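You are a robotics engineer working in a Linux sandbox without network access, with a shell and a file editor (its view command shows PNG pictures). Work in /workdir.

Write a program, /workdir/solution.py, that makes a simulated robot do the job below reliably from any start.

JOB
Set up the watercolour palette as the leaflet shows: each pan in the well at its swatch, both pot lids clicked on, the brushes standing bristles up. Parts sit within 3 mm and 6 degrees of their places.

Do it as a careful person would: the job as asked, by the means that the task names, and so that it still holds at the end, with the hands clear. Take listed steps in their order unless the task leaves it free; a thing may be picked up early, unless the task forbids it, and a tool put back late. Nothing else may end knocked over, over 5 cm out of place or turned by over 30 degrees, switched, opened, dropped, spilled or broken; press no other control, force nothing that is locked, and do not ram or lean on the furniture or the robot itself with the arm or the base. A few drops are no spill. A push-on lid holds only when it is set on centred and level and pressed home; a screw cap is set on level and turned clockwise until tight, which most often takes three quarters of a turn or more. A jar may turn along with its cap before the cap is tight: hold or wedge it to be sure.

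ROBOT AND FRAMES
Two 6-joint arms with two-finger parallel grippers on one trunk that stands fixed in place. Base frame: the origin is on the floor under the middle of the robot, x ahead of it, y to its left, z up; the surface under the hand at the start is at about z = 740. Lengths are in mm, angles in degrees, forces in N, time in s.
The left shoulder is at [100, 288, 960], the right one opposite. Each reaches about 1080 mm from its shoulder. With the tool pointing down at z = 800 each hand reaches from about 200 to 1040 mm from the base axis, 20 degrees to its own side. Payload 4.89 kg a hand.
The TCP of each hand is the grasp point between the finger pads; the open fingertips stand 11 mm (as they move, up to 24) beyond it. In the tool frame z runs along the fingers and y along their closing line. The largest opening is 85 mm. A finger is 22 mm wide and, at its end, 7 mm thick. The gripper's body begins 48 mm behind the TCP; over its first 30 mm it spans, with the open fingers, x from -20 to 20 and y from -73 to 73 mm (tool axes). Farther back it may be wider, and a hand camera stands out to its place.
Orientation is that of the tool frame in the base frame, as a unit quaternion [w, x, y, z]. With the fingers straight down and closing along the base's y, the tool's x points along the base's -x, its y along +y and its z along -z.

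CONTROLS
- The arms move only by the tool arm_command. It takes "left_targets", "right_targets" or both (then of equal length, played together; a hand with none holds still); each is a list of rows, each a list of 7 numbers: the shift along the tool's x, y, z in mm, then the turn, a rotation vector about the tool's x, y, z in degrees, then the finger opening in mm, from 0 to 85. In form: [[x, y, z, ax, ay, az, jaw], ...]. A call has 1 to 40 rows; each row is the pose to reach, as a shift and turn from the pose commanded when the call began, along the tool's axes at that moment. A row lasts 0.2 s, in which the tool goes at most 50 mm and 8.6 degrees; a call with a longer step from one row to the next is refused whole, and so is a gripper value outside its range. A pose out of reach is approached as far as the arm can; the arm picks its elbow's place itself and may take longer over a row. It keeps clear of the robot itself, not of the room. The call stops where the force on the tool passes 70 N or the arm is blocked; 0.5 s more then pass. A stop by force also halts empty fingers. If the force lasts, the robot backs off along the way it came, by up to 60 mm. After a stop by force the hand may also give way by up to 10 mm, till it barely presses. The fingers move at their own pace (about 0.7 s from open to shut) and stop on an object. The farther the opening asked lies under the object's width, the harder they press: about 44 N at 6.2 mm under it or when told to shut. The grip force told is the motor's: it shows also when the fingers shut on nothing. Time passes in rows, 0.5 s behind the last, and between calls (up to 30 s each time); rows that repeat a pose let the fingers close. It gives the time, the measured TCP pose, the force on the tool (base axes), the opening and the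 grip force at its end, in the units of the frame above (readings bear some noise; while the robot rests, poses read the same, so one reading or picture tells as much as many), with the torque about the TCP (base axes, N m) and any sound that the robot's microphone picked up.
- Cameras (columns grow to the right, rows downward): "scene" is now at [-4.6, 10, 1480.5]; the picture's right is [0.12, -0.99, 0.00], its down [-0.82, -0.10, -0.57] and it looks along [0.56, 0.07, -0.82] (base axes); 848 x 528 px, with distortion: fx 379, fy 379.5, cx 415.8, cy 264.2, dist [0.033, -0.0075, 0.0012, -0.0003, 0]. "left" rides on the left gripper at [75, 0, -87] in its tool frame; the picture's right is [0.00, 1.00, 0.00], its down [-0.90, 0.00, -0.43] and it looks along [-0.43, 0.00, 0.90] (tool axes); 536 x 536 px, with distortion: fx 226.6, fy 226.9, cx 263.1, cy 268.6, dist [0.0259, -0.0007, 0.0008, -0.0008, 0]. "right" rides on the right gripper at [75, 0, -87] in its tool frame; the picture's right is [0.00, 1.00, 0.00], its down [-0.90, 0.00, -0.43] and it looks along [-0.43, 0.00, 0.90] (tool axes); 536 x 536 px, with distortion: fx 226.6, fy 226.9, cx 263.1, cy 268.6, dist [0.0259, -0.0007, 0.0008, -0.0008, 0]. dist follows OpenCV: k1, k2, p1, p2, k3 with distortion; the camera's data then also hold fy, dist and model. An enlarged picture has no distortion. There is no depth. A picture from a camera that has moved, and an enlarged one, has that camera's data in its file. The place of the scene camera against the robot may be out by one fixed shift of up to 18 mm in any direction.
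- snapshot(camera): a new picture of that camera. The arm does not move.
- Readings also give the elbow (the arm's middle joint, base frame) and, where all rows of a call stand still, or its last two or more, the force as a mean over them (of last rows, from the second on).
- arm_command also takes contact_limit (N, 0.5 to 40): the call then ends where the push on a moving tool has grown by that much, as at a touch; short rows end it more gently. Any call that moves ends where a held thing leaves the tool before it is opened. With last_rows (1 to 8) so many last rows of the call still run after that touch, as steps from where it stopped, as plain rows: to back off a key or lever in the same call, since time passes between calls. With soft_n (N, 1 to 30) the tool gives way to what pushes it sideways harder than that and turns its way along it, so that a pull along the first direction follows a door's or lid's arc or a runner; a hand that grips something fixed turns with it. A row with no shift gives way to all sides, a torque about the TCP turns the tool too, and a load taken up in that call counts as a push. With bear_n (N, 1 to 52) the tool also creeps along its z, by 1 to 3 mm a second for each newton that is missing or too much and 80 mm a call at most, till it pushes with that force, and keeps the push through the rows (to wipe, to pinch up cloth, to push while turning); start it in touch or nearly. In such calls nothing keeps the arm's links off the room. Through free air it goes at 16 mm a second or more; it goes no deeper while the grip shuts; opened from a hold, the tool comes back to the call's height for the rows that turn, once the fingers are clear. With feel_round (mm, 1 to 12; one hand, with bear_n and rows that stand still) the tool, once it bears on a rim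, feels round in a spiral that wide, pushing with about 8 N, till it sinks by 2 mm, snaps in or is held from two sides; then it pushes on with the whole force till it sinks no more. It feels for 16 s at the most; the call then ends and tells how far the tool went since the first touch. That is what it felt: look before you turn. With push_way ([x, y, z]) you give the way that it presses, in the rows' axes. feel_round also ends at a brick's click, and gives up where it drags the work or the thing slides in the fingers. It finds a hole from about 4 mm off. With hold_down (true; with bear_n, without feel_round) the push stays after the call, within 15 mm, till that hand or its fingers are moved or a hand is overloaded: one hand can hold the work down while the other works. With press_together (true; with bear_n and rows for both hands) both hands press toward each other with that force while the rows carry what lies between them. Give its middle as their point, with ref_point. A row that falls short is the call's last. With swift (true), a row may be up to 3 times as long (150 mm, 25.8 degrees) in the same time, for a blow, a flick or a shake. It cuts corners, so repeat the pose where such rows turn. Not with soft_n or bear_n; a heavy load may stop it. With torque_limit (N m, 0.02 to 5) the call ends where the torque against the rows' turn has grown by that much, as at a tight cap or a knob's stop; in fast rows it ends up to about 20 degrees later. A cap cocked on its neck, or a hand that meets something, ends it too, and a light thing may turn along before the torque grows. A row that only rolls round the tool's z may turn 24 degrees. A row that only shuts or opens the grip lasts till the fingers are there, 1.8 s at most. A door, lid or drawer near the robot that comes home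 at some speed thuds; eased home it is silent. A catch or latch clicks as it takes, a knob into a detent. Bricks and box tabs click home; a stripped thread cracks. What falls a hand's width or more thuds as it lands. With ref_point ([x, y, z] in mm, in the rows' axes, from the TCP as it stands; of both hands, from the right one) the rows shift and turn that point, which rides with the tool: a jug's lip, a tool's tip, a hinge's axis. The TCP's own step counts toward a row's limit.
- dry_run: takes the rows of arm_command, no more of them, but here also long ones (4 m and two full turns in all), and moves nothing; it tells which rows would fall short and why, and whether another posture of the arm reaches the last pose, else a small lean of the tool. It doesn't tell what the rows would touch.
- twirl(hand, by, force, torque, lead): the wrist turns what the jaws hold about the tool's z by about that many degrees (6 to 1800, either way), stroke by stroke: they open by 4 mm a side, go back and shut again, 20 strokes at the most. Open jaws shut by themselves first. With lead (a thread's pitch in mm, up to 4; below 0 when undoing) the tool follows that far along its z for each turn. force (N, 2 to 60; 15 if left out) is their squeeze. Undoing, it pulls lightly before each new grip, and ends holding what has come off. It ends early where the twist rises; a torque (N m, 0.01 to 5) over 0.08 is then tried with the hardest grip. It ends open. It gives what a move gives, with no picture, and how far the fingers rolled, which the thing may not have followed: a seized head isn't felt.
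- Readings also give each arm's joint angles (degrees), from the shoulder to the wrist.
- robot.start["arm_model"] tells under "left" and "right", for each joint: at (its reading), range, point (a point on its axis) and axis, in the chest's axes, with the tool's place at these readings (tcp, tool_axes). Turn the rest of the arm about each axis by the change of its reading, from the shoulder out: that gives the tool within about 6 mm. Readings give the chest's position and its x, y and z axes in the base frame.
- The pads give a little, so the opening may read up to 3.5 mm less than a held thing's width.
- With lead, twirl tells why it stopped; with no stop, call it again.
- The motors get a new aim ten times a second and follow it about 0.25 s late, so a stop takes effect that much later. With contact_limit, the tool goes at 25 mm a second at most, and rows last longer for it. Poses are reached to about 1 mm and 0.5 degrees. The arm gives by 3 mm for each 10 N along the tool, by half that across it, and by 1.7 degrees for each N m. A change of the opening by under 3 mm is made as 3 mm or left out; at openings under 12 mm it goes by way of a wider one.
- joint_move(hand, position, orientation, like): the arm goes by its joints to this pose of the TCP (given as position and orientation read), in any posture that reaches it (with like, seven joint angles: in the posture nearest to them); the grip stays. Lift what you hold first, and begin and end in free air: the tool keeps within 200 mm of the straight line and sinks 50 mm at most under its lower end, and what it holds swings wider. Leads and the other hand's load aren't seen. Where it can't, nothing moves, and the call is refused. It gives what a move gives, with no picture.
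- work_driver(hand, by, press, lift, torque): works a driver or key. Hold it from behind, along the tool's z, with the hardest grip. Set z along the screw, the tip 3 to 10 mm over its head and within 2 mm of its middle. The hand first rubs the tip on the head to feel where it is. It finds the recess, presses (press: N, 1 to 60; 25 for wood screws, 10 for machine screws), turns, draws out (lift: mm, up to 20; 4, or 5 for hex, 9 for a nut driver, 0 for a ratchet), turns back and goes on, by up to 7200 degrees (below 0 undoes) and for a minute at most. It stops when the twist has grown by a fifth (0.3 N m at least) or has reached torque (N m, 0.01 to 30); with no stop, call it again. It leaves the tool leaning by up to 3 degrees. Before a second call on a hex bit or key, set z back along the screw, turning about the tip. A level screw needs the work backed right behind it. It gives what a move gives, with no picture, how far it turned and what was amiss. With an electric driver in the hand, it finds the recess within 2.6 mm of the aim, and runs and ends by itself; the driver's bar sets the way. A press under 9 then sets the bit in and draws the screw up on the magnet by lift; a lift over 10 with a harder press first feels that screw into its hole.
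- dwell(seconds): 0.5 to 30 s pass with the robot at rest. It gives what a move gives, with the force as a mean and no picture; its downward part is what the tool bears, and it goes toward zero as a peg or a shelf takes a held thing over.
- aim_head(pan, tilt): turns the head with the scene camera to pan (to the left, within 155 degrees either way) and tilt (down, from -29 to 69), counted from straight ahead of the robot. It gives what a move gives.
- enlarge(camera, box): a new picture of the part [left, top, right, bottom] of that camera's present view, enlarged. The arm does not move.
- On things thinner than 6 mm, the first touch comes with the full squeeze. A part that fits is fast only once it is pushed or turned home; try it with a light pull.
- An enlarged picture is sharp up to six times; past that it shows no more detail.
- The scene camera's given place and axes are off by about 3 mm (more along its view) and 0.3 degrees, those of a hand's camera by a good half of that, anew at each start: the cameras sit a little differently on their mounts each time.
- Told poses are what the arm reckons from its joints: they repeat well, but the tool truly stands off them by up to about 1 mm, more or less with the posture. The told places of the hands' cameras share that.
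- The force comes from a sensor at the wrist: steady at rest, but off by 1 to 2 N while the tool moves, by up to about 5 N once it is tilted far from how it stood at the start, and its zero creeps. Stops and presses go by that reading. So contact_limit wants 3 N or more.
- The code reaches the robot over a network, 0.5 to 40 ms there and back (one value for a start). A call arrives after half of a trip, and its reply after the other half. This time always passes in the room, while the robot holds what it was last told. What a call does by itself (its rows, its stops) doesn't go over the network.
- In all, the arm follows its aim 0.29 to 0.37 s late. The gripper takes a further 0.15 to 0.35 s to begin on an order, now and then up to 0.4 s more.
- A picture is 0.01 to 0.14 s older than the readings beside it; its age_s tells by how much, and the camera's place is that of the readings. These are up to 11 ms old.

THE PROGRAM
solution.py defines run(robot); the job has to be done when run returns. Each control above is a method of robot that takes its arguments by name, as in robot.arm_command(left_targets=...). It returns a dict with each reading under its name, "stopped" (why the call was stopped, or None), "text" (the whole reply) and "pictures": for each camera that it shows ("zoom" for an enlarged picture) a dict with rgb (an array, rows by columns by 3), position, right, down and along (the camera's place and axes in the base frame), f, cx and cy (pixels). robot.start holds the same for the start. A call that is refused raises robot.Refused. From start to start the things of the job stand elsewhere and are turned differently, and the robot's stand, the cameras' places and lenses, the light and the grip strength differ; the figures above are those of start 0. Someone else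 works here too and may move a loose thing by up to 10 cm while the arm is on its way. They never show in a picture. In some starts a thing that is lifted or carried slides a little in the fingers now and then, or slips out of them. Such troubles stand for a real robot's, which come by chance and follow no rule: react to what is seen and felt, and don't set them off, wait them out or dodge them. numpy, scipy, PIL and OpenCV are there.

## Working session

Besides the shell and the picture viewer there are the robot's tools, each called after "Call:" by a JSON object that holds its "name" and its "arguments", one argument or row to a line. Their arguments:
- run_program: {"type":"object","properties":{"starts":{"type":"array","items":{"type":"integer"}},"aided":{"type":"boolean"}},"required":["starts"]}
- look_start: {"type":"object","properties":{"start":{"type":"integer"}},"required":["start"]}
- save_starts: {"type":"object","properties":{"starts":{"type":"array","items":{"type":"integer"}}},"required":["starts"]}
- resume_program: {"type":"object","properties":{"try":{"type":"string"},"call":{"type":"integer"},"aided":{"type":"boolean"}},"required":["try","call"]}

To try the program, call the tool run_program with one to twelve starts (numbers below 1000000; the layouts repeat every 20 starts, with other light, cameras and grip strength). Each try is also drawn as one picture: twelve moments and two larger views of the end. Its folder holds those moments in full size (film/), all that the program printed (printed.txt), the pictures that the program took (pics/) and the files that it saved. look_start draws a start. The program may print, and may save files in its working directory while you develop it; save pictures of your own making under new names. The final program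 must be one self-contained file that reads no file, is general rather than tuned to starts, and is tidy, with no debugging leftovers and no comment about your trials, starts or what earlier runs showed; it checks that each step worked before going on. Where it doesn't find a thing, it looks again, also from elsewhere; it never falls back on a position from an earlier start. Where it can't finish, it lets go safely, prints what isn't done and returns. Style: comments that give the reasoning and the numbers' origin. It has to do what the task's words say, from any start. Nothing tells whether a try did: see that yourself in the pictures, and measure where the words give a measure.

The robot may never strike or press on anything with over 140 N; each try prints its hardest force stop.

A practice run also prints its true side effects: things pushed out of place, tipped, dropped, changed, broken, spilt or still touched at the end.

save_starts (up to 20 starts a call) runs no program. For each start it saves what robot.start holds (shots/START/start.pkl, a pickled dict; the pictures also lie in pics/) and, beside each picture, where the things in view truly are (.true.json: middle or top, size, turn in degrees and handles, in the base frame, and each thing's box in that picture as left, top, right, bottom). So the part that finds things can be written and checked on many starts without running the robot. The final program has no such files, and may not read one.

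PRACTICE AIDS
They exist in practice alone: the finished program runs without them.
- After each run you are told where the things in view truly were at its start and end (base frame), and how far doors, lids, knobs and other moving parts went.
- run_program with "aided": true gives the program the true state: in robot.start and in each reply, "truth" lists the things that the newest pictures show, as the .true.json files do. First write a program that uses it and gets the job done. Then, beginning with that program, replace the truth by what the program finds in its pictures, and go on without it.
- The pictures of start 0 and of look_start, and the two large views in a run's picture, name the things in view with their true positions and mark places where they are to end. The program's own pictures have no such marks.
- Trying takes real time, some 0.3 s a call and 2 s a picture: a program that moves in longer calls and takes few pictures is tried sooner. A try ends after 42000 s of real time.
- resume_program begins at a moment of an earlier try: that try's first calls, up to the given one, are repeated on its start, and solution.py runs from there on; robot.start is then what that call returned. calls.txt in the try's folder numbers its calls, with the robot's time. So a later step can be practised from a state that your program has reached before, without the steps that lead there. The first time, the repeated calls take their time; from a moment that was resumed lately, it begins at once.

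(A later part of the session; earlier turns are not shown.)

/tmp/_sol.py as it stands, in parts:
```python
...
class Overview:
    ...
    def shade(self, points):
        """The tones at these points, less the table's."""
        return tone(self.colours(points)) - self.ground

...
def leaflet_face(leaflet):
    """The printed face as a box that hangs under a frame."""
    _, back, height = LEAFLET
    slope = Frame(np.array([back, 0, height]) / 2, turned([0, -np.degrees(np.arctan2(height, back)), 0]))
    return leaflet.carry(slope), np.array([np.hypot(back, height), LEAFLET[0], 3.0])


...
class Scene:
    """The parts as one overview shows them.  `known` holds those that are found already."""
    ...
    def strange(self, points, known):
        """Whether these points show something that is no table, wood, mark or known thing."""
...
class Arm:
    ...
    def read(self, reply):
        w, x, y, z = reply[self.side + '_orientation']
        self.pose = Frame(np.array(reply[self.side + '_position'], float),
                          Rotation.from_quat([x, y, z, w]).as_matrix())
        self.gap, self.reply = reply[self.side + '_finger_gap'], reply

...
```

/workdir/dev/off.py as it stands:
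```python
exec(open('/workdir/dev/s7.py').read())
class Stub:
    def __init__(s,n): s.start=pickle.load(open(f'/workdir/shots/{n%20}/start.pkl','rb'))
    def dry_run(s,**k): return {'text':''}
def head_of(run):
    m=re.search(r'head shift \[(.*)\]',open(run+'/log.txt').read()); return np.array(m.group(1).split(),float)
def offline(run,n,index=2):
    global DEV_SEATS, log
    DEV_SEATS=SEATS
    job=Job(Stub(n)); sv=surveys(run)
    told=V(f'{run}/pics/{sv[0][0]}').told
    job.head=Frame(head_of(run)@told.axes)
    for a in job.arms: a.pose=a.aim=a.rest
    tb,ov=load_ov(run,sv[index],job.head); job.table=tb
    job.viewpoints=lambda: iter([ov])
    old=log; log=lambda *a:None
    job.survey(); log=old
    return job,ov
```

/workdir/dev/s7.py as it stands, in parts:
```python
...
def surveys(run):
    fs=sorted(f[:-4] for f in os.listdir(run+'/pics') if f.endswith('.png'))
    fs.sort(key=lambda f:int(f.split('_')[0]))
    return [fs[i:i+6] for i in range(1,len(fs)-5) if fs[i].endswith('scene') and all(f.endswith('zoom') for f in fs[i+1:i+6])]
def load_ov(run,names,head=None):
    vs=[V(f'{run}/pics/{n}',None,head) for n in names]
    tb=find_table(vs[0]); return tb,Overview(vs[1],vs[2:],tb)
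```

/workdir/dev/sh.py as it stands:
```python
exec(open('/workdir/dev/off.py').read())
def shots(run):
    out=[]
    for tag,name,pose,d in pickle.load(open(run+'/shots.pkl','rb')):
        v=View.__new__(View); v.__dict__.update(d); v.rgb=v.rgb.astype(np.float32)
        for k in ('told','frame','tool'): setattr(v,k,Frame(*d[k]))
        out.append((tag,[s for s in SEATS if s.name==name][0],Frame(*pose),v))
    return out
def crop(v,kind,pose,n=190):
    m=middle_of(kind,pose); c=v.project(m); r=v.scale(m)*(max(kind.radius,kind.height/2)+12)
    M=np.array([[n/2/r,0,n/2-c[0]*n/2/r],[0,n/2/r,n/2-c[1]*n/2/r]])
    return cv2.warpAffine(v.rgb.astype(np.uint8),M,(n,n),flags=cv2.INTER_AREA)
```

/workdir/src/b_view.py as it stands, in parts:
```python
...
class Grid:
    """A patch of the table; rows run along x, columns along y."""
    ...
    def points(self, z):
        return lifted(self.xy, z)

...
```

View /workdir/v/a.png

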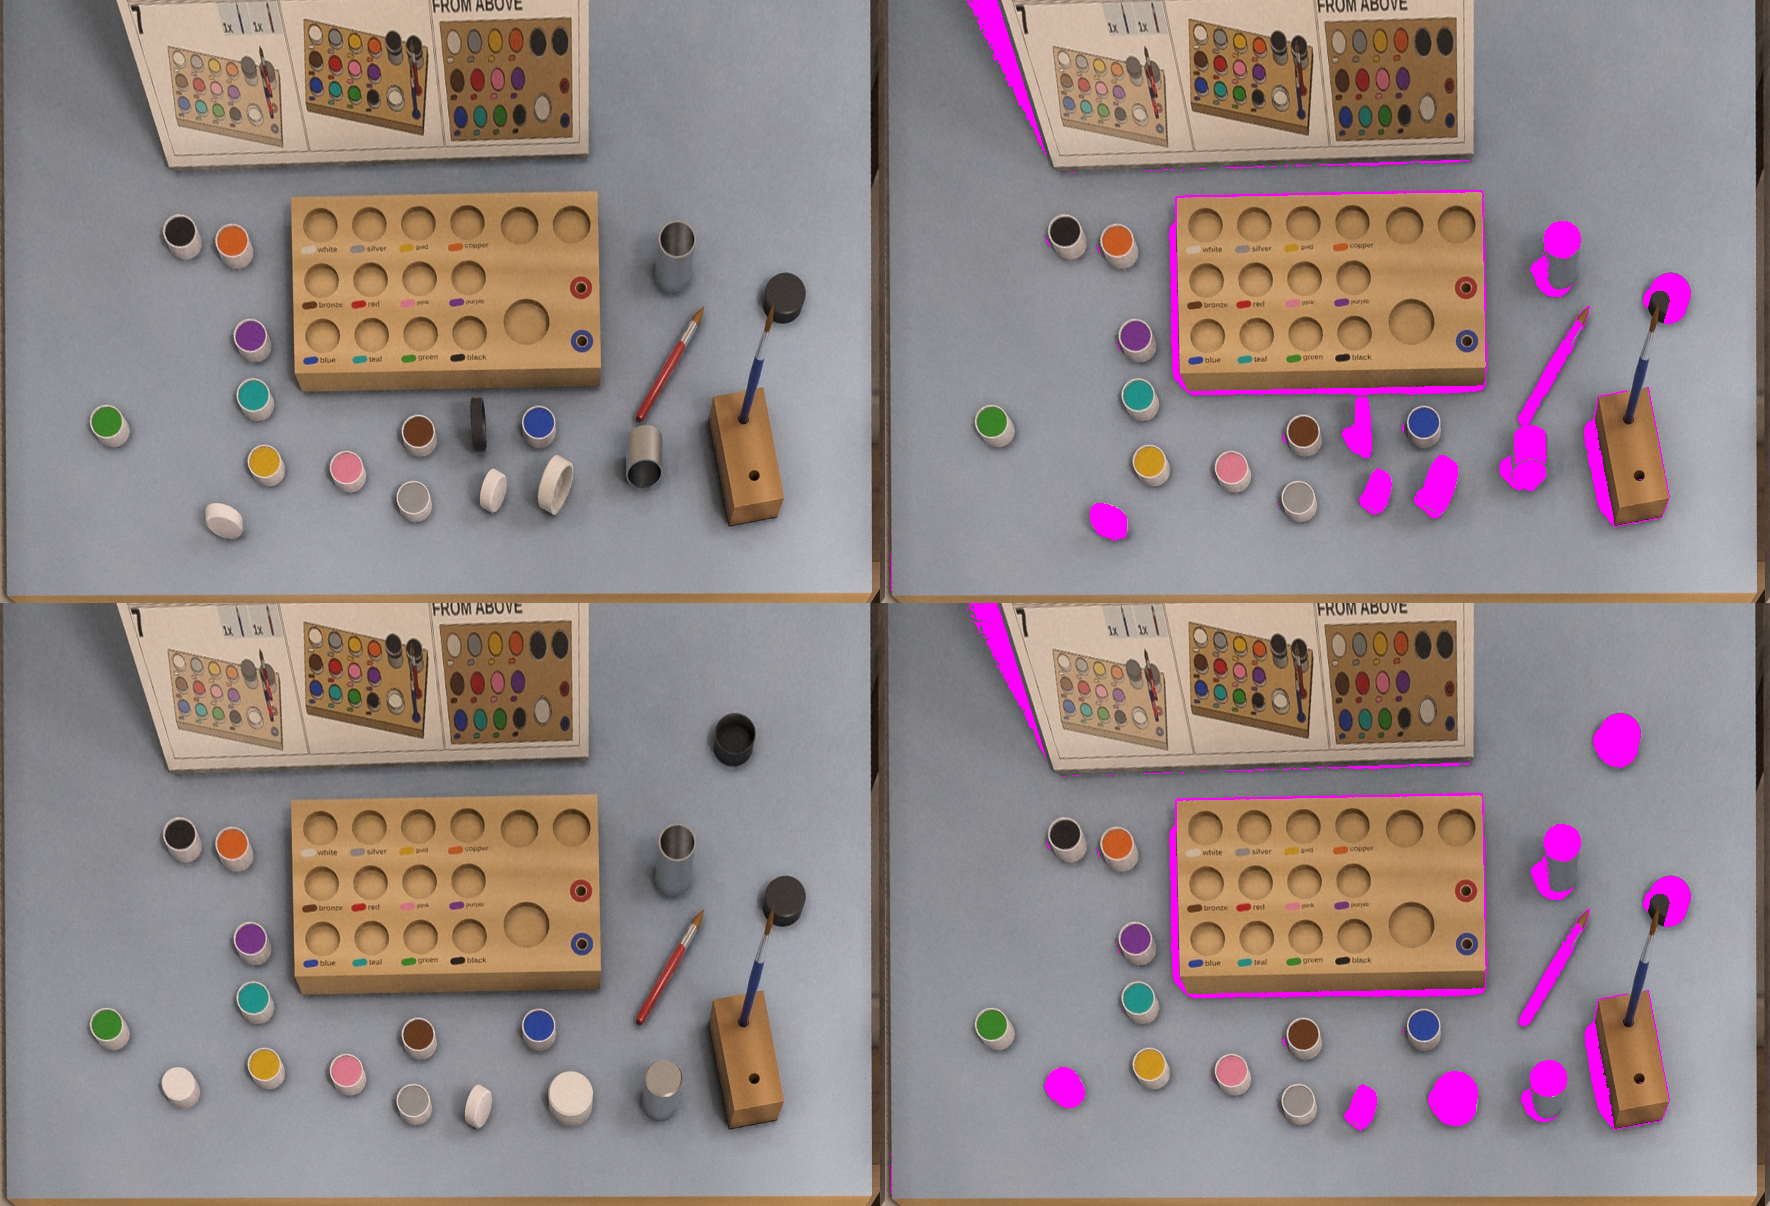

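```bash
cd /workdir; cat > dev/o6.py <<'EOF'
exec(open('/workdir/dev/sh.py').read())
run='/workdir/runs/028_start1'
job,ov=offline(run,1)
sv=surveys(run)
tb,ov=load_ov(run,sv[3],job.head)
sc=Scene(ov,job.table,job.palette,job.paints,leaflet_face(job.leaflet))
for name,xy in dict(block=(600,-131),pal=(670,31),pal2=(730,290),leaf=(1046,476),pot=(596,-64),lid=(625,104),pan=(538,355),dish=(572,26),lid2=(768,-210)).items():
    P=Grid(np.array(xy)-16,np.array(xy)+16,1.).points(746); st=sc.strange(P,[]); s=ov.shade(P)[st]
    print(name,len(s),np.percentile(s[:,0],[10,50,90]),np.percentile(s[:,1],[10,50,90]),np.percentile(s[:,2],[10,50,90]))
EOF
python dev/o6.py
```

```text
block 439 [-1.26 -0.8  -0.54] [0.04 0.08 0.29] [-0.02  0.    0.03]
pal 247 [-0.87 -0.71 -0.49] [0.01 0.03 0.36] [-0.02  0.    0.02]
pal2 220 [-0.8  -0.66 -0.49] [0.04 0.07 0.2 ] [-0.01  0.01  0.02]
leaf 818 [-0.52 -0.49 -0.47] [0.01 0.03 0.05] [-0.01  0.01  0.02]
pot 949 [-1.45 -0.9  -0.02] [0.06 0.13 0.25] [-0.03  0.    0.02]
lid 748 [-1.24 -0.88 -0.56] [0.03 0.11 0.19] [-0.04 -0.01  0.02]
pan 926 [-0.05  0.07  0.35] [0.16 0.18 0.19] [-0.02 -0.01  0.  ]
dish 937 [-0.21  0.06  0.26] [0.2  0.23 0.25] [0.   0.01 0.02]
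lid2 940 [-0.87 -0.83 -0.78] [0.14 0.17 0.19] [-0.02 -0.    0.02]
```

```bash
cd /workdir && wc -l src/*.py && cat src/a_head.py src/b_view.py
```

```text
   79 src/a_head.py
  439 src/b_view.py
  365 src/c_find.py
  257 src/d_arm.py
  632 src/e_job.py
 1772 total
"""Set up the watercolour palette as its leaflet shows.

The scene camera finds the things; the hand cameras measure them.  A part is
placed by measuring it in the fingers and the palette in the same camera, so
that the camera's own errors cancel, and is then lowered until it is felt.
Lengths are in mm, angles in degrees and forces in N, in the base frame.
"""
from contextlib import suppress
from dataclasses import dataclass, field
from itertools import product

import cv2
import numpy as np
from scipy.ndimage import gaussian_filter1d, maximum_filter
from scipy.optimize import least_squares, linear_sum_assignment
from scipy.spatial.transform import Rotation

TABLE = 740.0
UP = np.array([0.0, 0.0, 1.0])


# ---------------------------------------------------------------- the parts
# All sizes were measured in enlarged pictures, scaled by the palette's length.

@dataclass(frozen=True)
class Kind:
    """A round part; its frame lies in the middle of its foot, z up."""
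    radius: float
    height: float
    inner: float        # radius of the second edge on its top
    chamfer: float      # how far the outer edge lies under the top
    bevel: float        # how far the wall ends over the foot
    grip: float         # height of the fingertips over its foot when held
    depth: float        # how far it sinks into its well, or over its pot
    plain: float = 0.8  # the share of its outline that shows when a fit is beyond doubt


PAN = Kind(16.5, 12.0, 15.2, 0.0, 1.5, 5.5, 4.5)
DISH = Kind(22.0, 16.0, 19.5, 0.0, 1.5, 7.0, 4.5)
POT = Kind(18.0, 34.0, 16.4, 0.0, 1.5, 14.0, 4.5)
LID = Kind(20.5, 11.1, 19.5, 1.1, 0.0, 2.5, 9.0)
BRUSH = Kind(5.0, 130.0, 0.0, 0.0, 2.3, 57.0, 18.0, 0.5)     # gloss blurs its edges
BRUSH_LEAN = 5.0    # as far as its hole lets a brush lean; tipped that far, it stays so
HANDLE = [(3.8, 2.3), (4.3, 48.0), (5.0, 66.0), (4.4, 86.0)]    # radius and height, up to the ferrule
# How high both ends of a fallen brush's handle may lie: on the table, the wood, pans or pots.
BRUSH_RESTS = [(0, 0), (22, 22), (30, 30), (0, 14), (0, 28), (28, 8), (40, 20), (24, 38), (42, 28), (30, 52)]


@dataclass(frozen=True)
class Seat:
    """Where a part's foot belongs, in the palette's frame."""
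    name: str
    kind: Kind
    place: tuple


# The palette's frame lies in the middle of its top, x along its length.
PALETTE = np.array([300.0, 172.0, 22.0])
PAINTS = 'white silver gold copper bronze red pink purple blue teal green black'.split()
PANS = [Seat(paint + ' pan', PAN, (-122.0 + 48 * (i % 4), 58.0 - 54 * (i // 4), -4.5))
        for i, paint in enumerate(PAINTS)]
DISHES = [Seat('dish', DISH, (78.0, -40.0, -4.5))]
POTS = [Seat('inner pot', POT, (73.0, 54.0, -4.5)), Seat('outer pot', POT, (124.0, 54.0, -4.5))]
LIDS = [Seat('inner lid', LID, (73.0, 54.0, 20.5)), Seat('outer lid', LID, (124.0, 54.0, 20.5))]
BRUSHES = [Seat('red brush', BRUSH, (132.0, -8.0, -18.0)),
           Seat('blue brush', BRUSH, (132.0, -60.0, -18.0))]
SEATS = PANS + DISHES + POTS + LIDS + BRUSHES      # in the leaflet's order
POT_OF, LID_OF = dict(zip(LIDS, POTS)), dict(zip(POTS, LIDS))
SWATCH = np.array([-12.0, -24.0])   # from a pan's well to its swatch
PLAY = 0.5          # a well's radius exceeds its part's by this
BLOCK = np.array([110.0, 50.0, 27.0])
BLOCK_FEET = [(-28.0, 0.0, -20.0), (28.0, 0.0, -20.0)]      # where the brushes stand in it
LEAFLET = np.array([420.0, 150.0, 260.0])   # width, set-back and height of its top edge

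# Tones (see `tone`) less the table's, so that the light and the camera's cast drop out.
WHITE = np.array([0.28, 0.25, 0.01])
BLACK = np.array([-0.85, 0.19, 0.0])
STEEL = np.array([-0.48, 0.17, 0.0])
BRIGHTER = np.array([1.0, 0.0, 0.0])


# ----------------------------------------------------------------- geometry

def unit(v):
    v = np.asarray(v, float)
    return v / np.maximum(np.linalg.norm(v, axis=-1, keepdims=True), 1e-9)


def turned(vector):
    """The rotation matrix of a rotation vector in degrees."""
    return Rotation.from_rotvec(vector, degrees=True).as_matrix()


def lifted(xy, z=0.0):
    xy = np.asarray(xy, float)[..., :2]
    return np.concatenate([xy, np.broadcast_to(z, xy.shape[:-1])[..., None]], -1)


def apart(a, b):
    """Distance seen from above."""
    return np.linalg.norm(np.asarray(a)[..., :2] - np.asarray(b)[..., :2], axis=-1)


def box_corners(low, high):
    return np.array([(x, y, z) for x in (low[0], high[0]) for y in (low[1], high[1])
                     for z in (low[2], high[2])], float)


def box_distance(points, low, high):
    """Distance to an upright box; below zero inside it."""
    over = np.maximum(low - points, points - high)
    return np.linalg.norm(np.maximum(over, 0), axis=-1) + np.minimum(over.max(-1), 0)


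@dataclass
class Frame:
    """A place and three axes (columns)."""
    at: np.ndarray
    axes: np.ndarray = field(default_factory=lambda: np.eye(3))

    @staticmethod
    def level(at, yaw):
        return Frame(np.array(at, float), turned([0, 0, yaw]))

    @staticmethod
    def tipped(at, toward, tilt):
        """With its z axis tipped toward that direction, so that its y axis stays level."""
        return Frame(np.array(at, float), turned([0, 0, toward]) @ turned([0, tilt, 0]))

    def out(self, points):
        return np.asarray(points, float) @ self.axes.T + self.at

    def into(self, points):
        return (np.asarray(points, float) - self.at) @ self.axes

    def carry(self, inner):
        return Frame(self.out(inner.at), self.axes @ inner.axes)

    def relative(self, other):
        return Frame(self.into(other.at), self.axes.T @ other.axes)

    def nudged(self, step):
        """Shifted by step[:3] and turned about its own place by step[3:]."""
        return Frame(self.at + step[:3], turned(step[3:]) @ self.axes)

    @property
    def yaw(self):
        return np.degrees(np.arctan2(self.axes[1, 0], self.axes[0, 0]))

    @property
    def toward(self):
        return np.degrees(np.arctan2(self.axes[1, 2], self.axes[0, 2]))

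    @property
    def tilt(self):
        return np.degrees(np.arccos(np.clip(self.axes[2, 2], -1, 1)))


def fingertip(gap):
    """How far the fingertips stand beyond the TCP (felt on a table top)."""
    return float(np.interp(gap, [0, 12, 33, 40, 48, 60, 85],
                           [23.8, 24.1, 23.0, 22.3, 21.2, 18.3, 10.7]))


def hand_boxes(gap):
    """The gripper as boxes (low, high) in the tool frame."""
    tip, half = fingertip(gap), gap / 2
    side = [((-11, half, tip - 38), (11, half + 7.5, tip)),             # pad
            ((-8, half + 7, tip - 45), (8, half + 14, tip - 7)),        # its backing
            ((-14, half + 2, tip - 62), (14, half + 24, tip - 38)),     # links
            ((-20, 0, -95), (20, 60 + 0.16 * gap, tip - 62))]           # knuckles
    boxes = [(np.array(low, float), np.array(high, float)) for low, high in side]
    boxes += [(np.array([low[0], -high[1], low[2]]), np.array([high[0], -low[1], high[2]]))
              for low, high in boxes]
    return boxes


# The camera with its bracket, and the case on the gripper's back.
BODY_BOXES = [(np.array([20.0, -20, -135]), np.array([95.0, 20, -80])),
              (np.array([-68.0, -30, -145]), np.array([20.0, 30, -85]))]


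# ----------------------------------------------------------------- pictures

class View:
    """A picture with its camera.  `mount` corrects the camera's told place."""

    def __init__(self, picture, mount=None, arm=None):
        u, _, vt = np.linalg.svd(np.array([picture[k] for k in ('right', 'down', 'along')]).T)
        self.told = Frame(np.array(picture['position'], float), u @ vt)
        self.frame = self.told.carry(mount) if mount else self.told
        self.focal = np.array([picture['f'], picture.get('fy', picture['f'])])
        self.middle = np.array([picture['cx'], picture['cy']])
        self.dist = picture.get('dist', [0.0] * 5)
        self.rgb = np.asarray(picture['rgb'], np.float32)
        self.size = np.array(self.rgb.shape[1::-1])
        self.tool, self.gap = (arm.pose, arm.gap) if arm else (None, None)

    def project(self, points):
        local = self.frame.into(points)
        depth = np.maximum(local[..., 2], 1e-3)
        x, y = np.clip(local[..., 0] / depth, -3, 3), np.clip(local[..., 1] / depth, -3, 3)
        k1, k2, p1, p2, k3 = self.dist
        r2 = np.minimum(x * x + y * y, 4.0)     # the lens model folds back beyond the picture
        swell = 1 + r2 * (k1 + r2 * (k2 + r2 * k3))
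        bent = np.stack([x * swell + 2 * p1 * x * y + p2 * (r2 + 2 * x * x),
                         y * swell + 2 * p2 * x * y + p1 * (r2 + 2 * y * y)], -1)
        return bent * self.focal + self.middle

    def scale(self, point):
        """Pixels to the millimetre at that point."""
        return self.focal[0] / max(self.frame.into(point)[2], 1.0)

    def inset(self, uv):
        """How many pixels these lie inside the picture."""
        return np.minimum(uv, self.size - 1 - uv).min(-1)

    def pixels(self, uv):
        grid = np.asarray(uv if uv.ndim == 3 else uv.reshape(-1, 1, 2), np.float32)
        values = cv2.remap(self.rgb, grid, None, cv2.INTER_LINEAR, borderMode=cv2.BORDER_REPLICATE)
        return values.reshape(uv.shape[:-1] + (3,))

    def colours(self, points):
        return self.pixels(self.project(points))

    def crosses(self, points, frame, low, high):
        """Whether the line of sight to each point meets that box of that frame."""
        eye = frame.into(self.frame.at)
        ray = frame.into(points) - eye
        ray = np.where(np.abs(ray) < 1e-6, 1e-6, ray)
        a, b = (low - eye) / ray, (high - eye) / ray
        enter, leave = np.minimum(a, b).max(-1), np.maximum(a, b).min(-1)
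        return (enter < leave) & (enter < 1) & (leave > 0)

    def shows(self, points):
        """Whether each point lies in the picture, and not behind the own gripper."""
        seen = self.inset(self.project(points)) > 2
        if self.tool is not None:
            # Between fingers that are nearly shut it is too dark to see an edge.
            for low, high in hand_boxes(self.gap) + hand_boxes(0) * (self.gap < 15):
                seen &= ~self.crosses(points, self.tool, low - 0.7, high + 0.7)
        return seen


class Grid:
    """A patch of the table; rows run along x, columns along y."""

    def __init__(self, low, high, step):
        self.low, self.step = np.array(low[:2], float), step
        axes = [np.arange(low[i], high[i], step) for i in (0, 1)]
        self.xy = np.stack(np.meshgrid(*axes, indexing='ij'), -1)

    def points(self, z):
        return lifted(self.xy, z)

    def place(self, cell):
        return self.low + np.asarray(cell, float) * self.step


def tone(rgb):
    """Log brightness, red over blue, and green over both: light only adds to these."""
    r, g, b = np.moveaxis(np.log(np.asarray(rgb, np.float32) + 12.0), -1, 0)
    return np.stack([(r + g + b) / 3, r - b, g - (r + b) / 2], -1)


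# ------------------------------------------------- fitting outlines to edges
# An outline is a pair of arrays: points on a thing's edges, and the edges' ways.

def joined(*outlines):
    return tuple(np.concatenate(arrays) for arrays in zip(*outlines))


def circle(centre, radius, z, count=48):
    angle = np.linspace(0, 2 * np.pi, count, endpoint=False)
    way = np.stack([np.cos(angle), np.sin(angle)], -1)
    return lifted(np.add(centre, radius * way), z), lifted(way[:, ::-1] * (-1, 1))


def line(start, end, count):
    start, end = np.array(start, float), np.array(end, float)
    share = (np.arange(count)[:, None] + 0.5) / count
    return start + share * (end - start), np.tile(unit(end - start), (count, 1))


def facing(radius, z, eye, count=48, side=1):
    """The arc of a circle about the z axis that faces the eye (side -1: the far arc)."""
    points, ways = circle((0, 0), radius, z, count)
    keep = side * (points[:, :2] @ eye[:2] - radius ** 2) > 0.15 * radius * np.hypot(*eye[:2])
    return points[keep], ways[keep]


def flanks(eye, foot, top, count):
    """Both silhouette lines of a cone about the z axis; foot and top are (radius, z)."""
    distance = np.hypot(*eye[:2])
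    if distance < 1.5 * max(foot[0], top[0]):
        return np.zeros((0, 3)), np.zeros((0, 3))
    lines = []
    for side in (1, -1):
        angle = np.arctan2(eye[1], eye[0]) + side * np.arccos(foot[0] / distance)
        way = np.array([np.cos(angle), np.sin(angle)])
        lines.append(line(lifted(foot[0] * way, foot[1]), lifted(top[0] * way, top[1]), count))
    return joined(*lines)


def part_outline(kind, sunk=False):
    """A part's edges as a function of the eye's place; a well hides its foot."""
    def handle(eye):
        profile = [(4.05, 26.0)] + HANDLE[1:] if sunk else HANDLE
        return joined(*[flanks(eye, a, b, int(b[1] - a[1]) // 2) for a, b in zip(profile, profile[1:])],
                      *[facing(*end, eye) for end in (HANDLE[-1:] if sunk else (HANDLE[0], HANDLE[-1]))])

    def end(eye, z, outward, chamfer, inner):
        edge, rise = z - outward * chamfer, outward * (eye[2] - z) / max(np.hypot(*eye[:2]), 1)
        if rise < 0.12:     # turned away from the eye
            return [facing(kind.radius, edge, eye, 64)]
        if not chamfer:
            return [circle((0, 0), kind.radius, z, 64), circle((0, 0), inner, z, 64)]
        if rise > 1:
            return [circle((0, 0), kind.radius, edge, 64)]
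        # Seen from under 45 degrees, the face hides the chamfer's far side.
        return [facing(inner, z, eye, 64, -1), facing(kind.radius, edge, eye, 64)]

    def outline(eye):
        parts = end(eye, kind.height, 1, kind.chamfer, kind.inner)
        if not sunk:
            wall = (kind.radius, kind.bevel + 1), (kind.radius, kind.height - kind.chamfer - 1)
            parts += end(eye, 0, -1, kind.bevel, kind.radius - kind.bevel)
            parts += [flanks(eye, *wall, int(kind.height / 2))]
        return joined(*parts)
    return handle if kind is BRUSH else outline


def top_outline(size, spacing):
    corners = np.array([(-1, -1, 0), (1, -1, 0), (1, 1, 0), (-1, 1, 0)]) * size / 2
    return joined(*[line(a, b, int(np.linalg.norm(b - a) / spacing))
                    for a, b in zip(corners, np.roll(corners, -1, 0))])


def swatch_frame(seat):
    return Frame.level(lifted(seat.place[:2] + SWATCH), 7)


def swatch_outline(seat):
    """A swatch is a stroke 15 by 7 mm with round ends, slanted by 7 degrees."""
    points, ways = circle((0, 0), 3.5, 0, 14)
    points[:, 0] += 4 * np.sign(points[:, 0])
    points, ways = joined((points, ways), line((-4, 3.5, 0), (4, 3.5, 0), 4),
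                          line((-4, -3.5, 0), (4, -3.5, 0), 4))
    frame = swatch_frame(seat)
    return frame.out(points), ways @ frame.axes.T


def palette_outline(standing=()):
    """The palette's edges, less those behind the (place, radius, height) that stand on it."""
    points, ways = joined(top_outline(PALETTE, 3.0),
                          *[circle(s.place[:2], s.kind.radius + PLAY, 0, 32) for s in PANS + DISHES + POTS],
                          *[circle(s.place[:2], 11.0, 0, 32) for s in BRUSHES],
                          *[swatch_outline(s) for s in PANS])

    def outline(eye):
        keep = np.ones(len(points), bool)
        for place, radius, height in standing:
            for z in np.arange(0, min(height, 0.9 * eye[2]) + 1, 3.0):
                keep &= apart(points + (eye - points) * z / eye[2], place) > radius + 2
        return points[keep], ways[keep]
    return outline


class Edges:
    """Colour steps across an outline, as the picture shows them about a guessed pose."""

    def __init__(self, view, outline, pose, reach):
        local, ways = outline(pose.into(view.frame.at))
        seen = view.shows(pose.out(local))
        points, ways = pose.out(local[seen]), ways[seen] @ pose.axes.T
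        self.count = len(points)
        if self.count < 12:
            return
        uv = view.project(points)
        along = unit(view.project(points + 0.05 * ways) - uv)
        across = along[:, ::-1] * (1, -1)
        steps = np.arange(-np.ceil(reach) - 1.5, np.ceil(reach) + 1.6, 0.5)
        rays = uv[:, None] + steps[:, None] * across[:, None]
        profile = sum(view.pixels(rays + k * along[:, None]) for k in (-1, 0, 1)) / 3
        self.strength = np.linalg.norm(profile[:, 3:] - profile[:, :-3], axis=-1)
        self.offsets = (steps[3:] + steps[:-3]) / 2
        # Pixels that each point moves across its edge, per mm and per degree of the pose.
        self.slopes = np.stack(
            [((view.project(pose.nudged(step).out(local[seen])) - uv) * across).sum(-1) / 0.01
             for step in 0.01 * np.eye(6)], -1)

    def best_of(self, steps, blur):
        """The pose step that lays the outline on most edges, strong or faint."""
        votes = self.strength / (self.strength + 25.0)
        votes = gaussian_filter1d(votes, 2 * blur, axis=1, mode='nearest')
        index = np.rint((steps @ self.slopes.T - self.offsets[0]) * 2).astype(int)
        index = np.clip(index, 0, len(self.offsets) - 1)
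        return steps[votes[np.arange(self.count), index].sum(1).argmax()]

    def nearest(self, reach):
        """Offset and weight of the clearest edge near each point."""
        left, mid, right = self.strength[:, :-2], self.strength[:, 1:-1], self.strength[:, 2:]
        offsets = self.offsets[1:-1]
        peak = (mid >= left) & (mid > right) & (np.abs(offsets) <= reach)
        merit = np.where(peak, np.sqrt(mid) * np.exp(-(offsets / reach) ** 2), 0)
        pick = np.arange(self.count), merit.argmax(1)
        a, b, c = left[pick], mid[pick], right[pick]
        fine = np.clip(0.25 * (a - c) / np.minimum(a - 2 * b + c, -1e-6), -0.25, 0.25)
        # Grain alone makes steps of up to about 7 grey levels.
        return offsets[pick[1]] + fine, (merit[pick] > 0) * np.clip((b - 7) / 14, 0, 1)


@dataclass
class Fit:
    pose: Frame
    support: float      # share of the visible outline that lies on an edge
    count: int          # visible outline points


def fit_outline(view, outline, guess, search, sigma, yaw_search=0.0):
    """Lay an outline on the picture's edges, within `search` mm of a guessed pose.

    sigma holds how far each of the pose's six numbers may be expected to be off.
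    """
    scale = view.scale(guess.at)
    pose, sigma = guess, np.array(sigma, float)
    # Ever finer grids of level shifts and turns: a long step is only roughly right for circles.
    while search * scale > 3:
        pitch = max(search / 12, 1.0 / scale)
        shifts = np.arange(-np.ceil(search / pitch), np.ceil(search / pitch) + 1) * pitch
        yaws = np.linspace(-yaw_search, yaw_search, 9) if yaw_search else [0.0]
        steps = np.array([(x, y, 0, 0, 0, a) for x in shifts for y in shifts for a in yaws])
        edges = Edges(view, outline, pose, 1.5 * (search + 2.5 * yaw_search) * scale + 3)
        if edges.count < 12:
            return Fit(guess, 0.0, edges.count)
        pose = pose.nudged(edges.best_of(steps, max(0.8, 0.6 * pitch * scale)))
        search, yaw_search = search / 2.5, yaw_search / 2.5
    for reach in (3.5, 3.0, 2.5, 2.0, 1.5, 1.5):
        edges = Edges(view, outline, pose, reach)
        if edges.count < 12:
            return Fit(guess, 0.0, edges.count)
        offset, weight = edges.nearest(reach)
        so_far = np.r_[pose.at - guess.at,
                       Rotation.from_matrix(pose.axes @ guess.axes.T).as_rotvec(degrees=True)]
        step = np.zeros(6)
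        for _ in range(4):      # least squares in which far edges lose their weight
            miss = offset - edges.slopes @ step
            trust = weight / (1 + (miss / (0.3 * reach)) ** 2) ** 2
            normal = edges.slopes.T @ (trust[:, None] * edges.slopes) + np.diag(sigma ** -2)
            step = np.linalg.solve(normal, edges.slopes.T @ (trust * offset) - so_far / sigma ** 2)
        pose = pose.nudged(step)
    on_edge = np.abs(offset - edges.slopes @ step) < max(0.7, 0.2 * scale)
    return Fit(pose, float(np.mean(on_edge * np.minimum(2 * weight, 1))), edges.count)


def fit_part(view, kind, guess, search, doubt, sunk=False):
    """doubt: how far the guess may be off sideways, in height and in tilt."""
    sigma = np.r_[np.repeat(doubt, (2, 1, 2)), 5]
    return fit_outline(view, part_outline(kind, sunk), guess, search, sigma, 4.0 * (guess.tilt > 60))


def best_fit(fits):
    return max(fits, key=lambda fit: fit.support)


def leanings(pose, tilt):
    """The pose tipped all ways by that angle, about its foot."""
    return [Frame.tipped(pose.at, toward, tilt) for toward in range(0, 360, 45)]


def middle_of(kind, pose):
    return pose.out(kind.height / 2 * UP)


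def about(kind, middle):
    """The pose of a part whose middle has that frame."""
    return Frame(middle.out(-kind.height / 2 * UP), middle.axes)


def flipped(kind, pose):
    """In the same place, but with top and foot swapped."""
    return pose.carry(Frame(kind.height * UP, turned([0, 180, 0])))


def half_height(kind, tilt):
    """How far a part with that tilt reaches over and under its middle."""
    tilt = np.radians(tilt)
    return kind.height / 2 * abs(np.cos(tilt)) + kind.radius * abs(np.sin(tilt))


def tumbles(kind, pose):
    """The ways a part may lean or lie on what that pose rests on."""
    middle = middle_of(kind, pose)
    ground = middle[2] - half_height(kind, pose.tilt)
    return [about(kind, Frame.tipped(lifted(middle, ground + half_height(kind, tilt)), toward, tilt))
            for tilt, step in ((0, 360), (14, 45), (28, 45), (44, 30), (67, 20), (90, 15))
            for toward in range(0, 360, step)]


def right_way(view, kind, fit, before):
    """Of the fit and its flipped twin, the one whose end toward the camera looks right."""
    fits = [fit, fit_part(view, kind, flipped(kind, fit.pose), 2, (9, 2, 2))]
    # The first is to have its mouth toward the camera; a lid's mouth is its foot.
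    fits.sort(key=lambda each: each.pose.into(view.frame.at)[2], reverse=kind is not LID)
    mouth = fits[0].pose.carry(Frame(kind.height * (kind is not LID) * UP))
    if abs(unit(mouth.into(view.frame.at))[2]) < 0.3:       # too slanting to see into
        return max(fits, key=lambda each: each.support + 0.1 * each.pose.axes[:, 2] @ before.axes[:, 2])
    radii = [*np.linspace(3, kind.inner - 2, 6), kind.inner - 0.5, (kind.inner + kind.radius) / 2]
    rings = np.array([circle((0, 0), radius, 0, 32)[0] for radius in radii])
    light = tone(view.colours(mouth.out(rings)))[..., 0]
    if kind is PAN:     # its rim is lighter than the paint's edge by 0.2 or more; its foot's bevel is darker
        log('  rim', np.median(light[-1] - light[-2]).round(2))  #DEV
        return fits[0] if np.median(light[-1] - light[-2]) > 0.07 else fits[1]
    # A shut end is evenly lit to within 0.04, while a hollow has its shadows.
    plane, face = lifted(rings[:-2], 1).reshape(-1, 3), light[:-2].ravel()
    uneven = np.std(face - plane @ np.linalg.lstsq(plane, face, rcond=None)[0])
    log('  uneven', uneven.round(3))  #DEV
    return fits[0] if uneven > (0.05 if kind is DISH else 0.09) else fits[1]
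```

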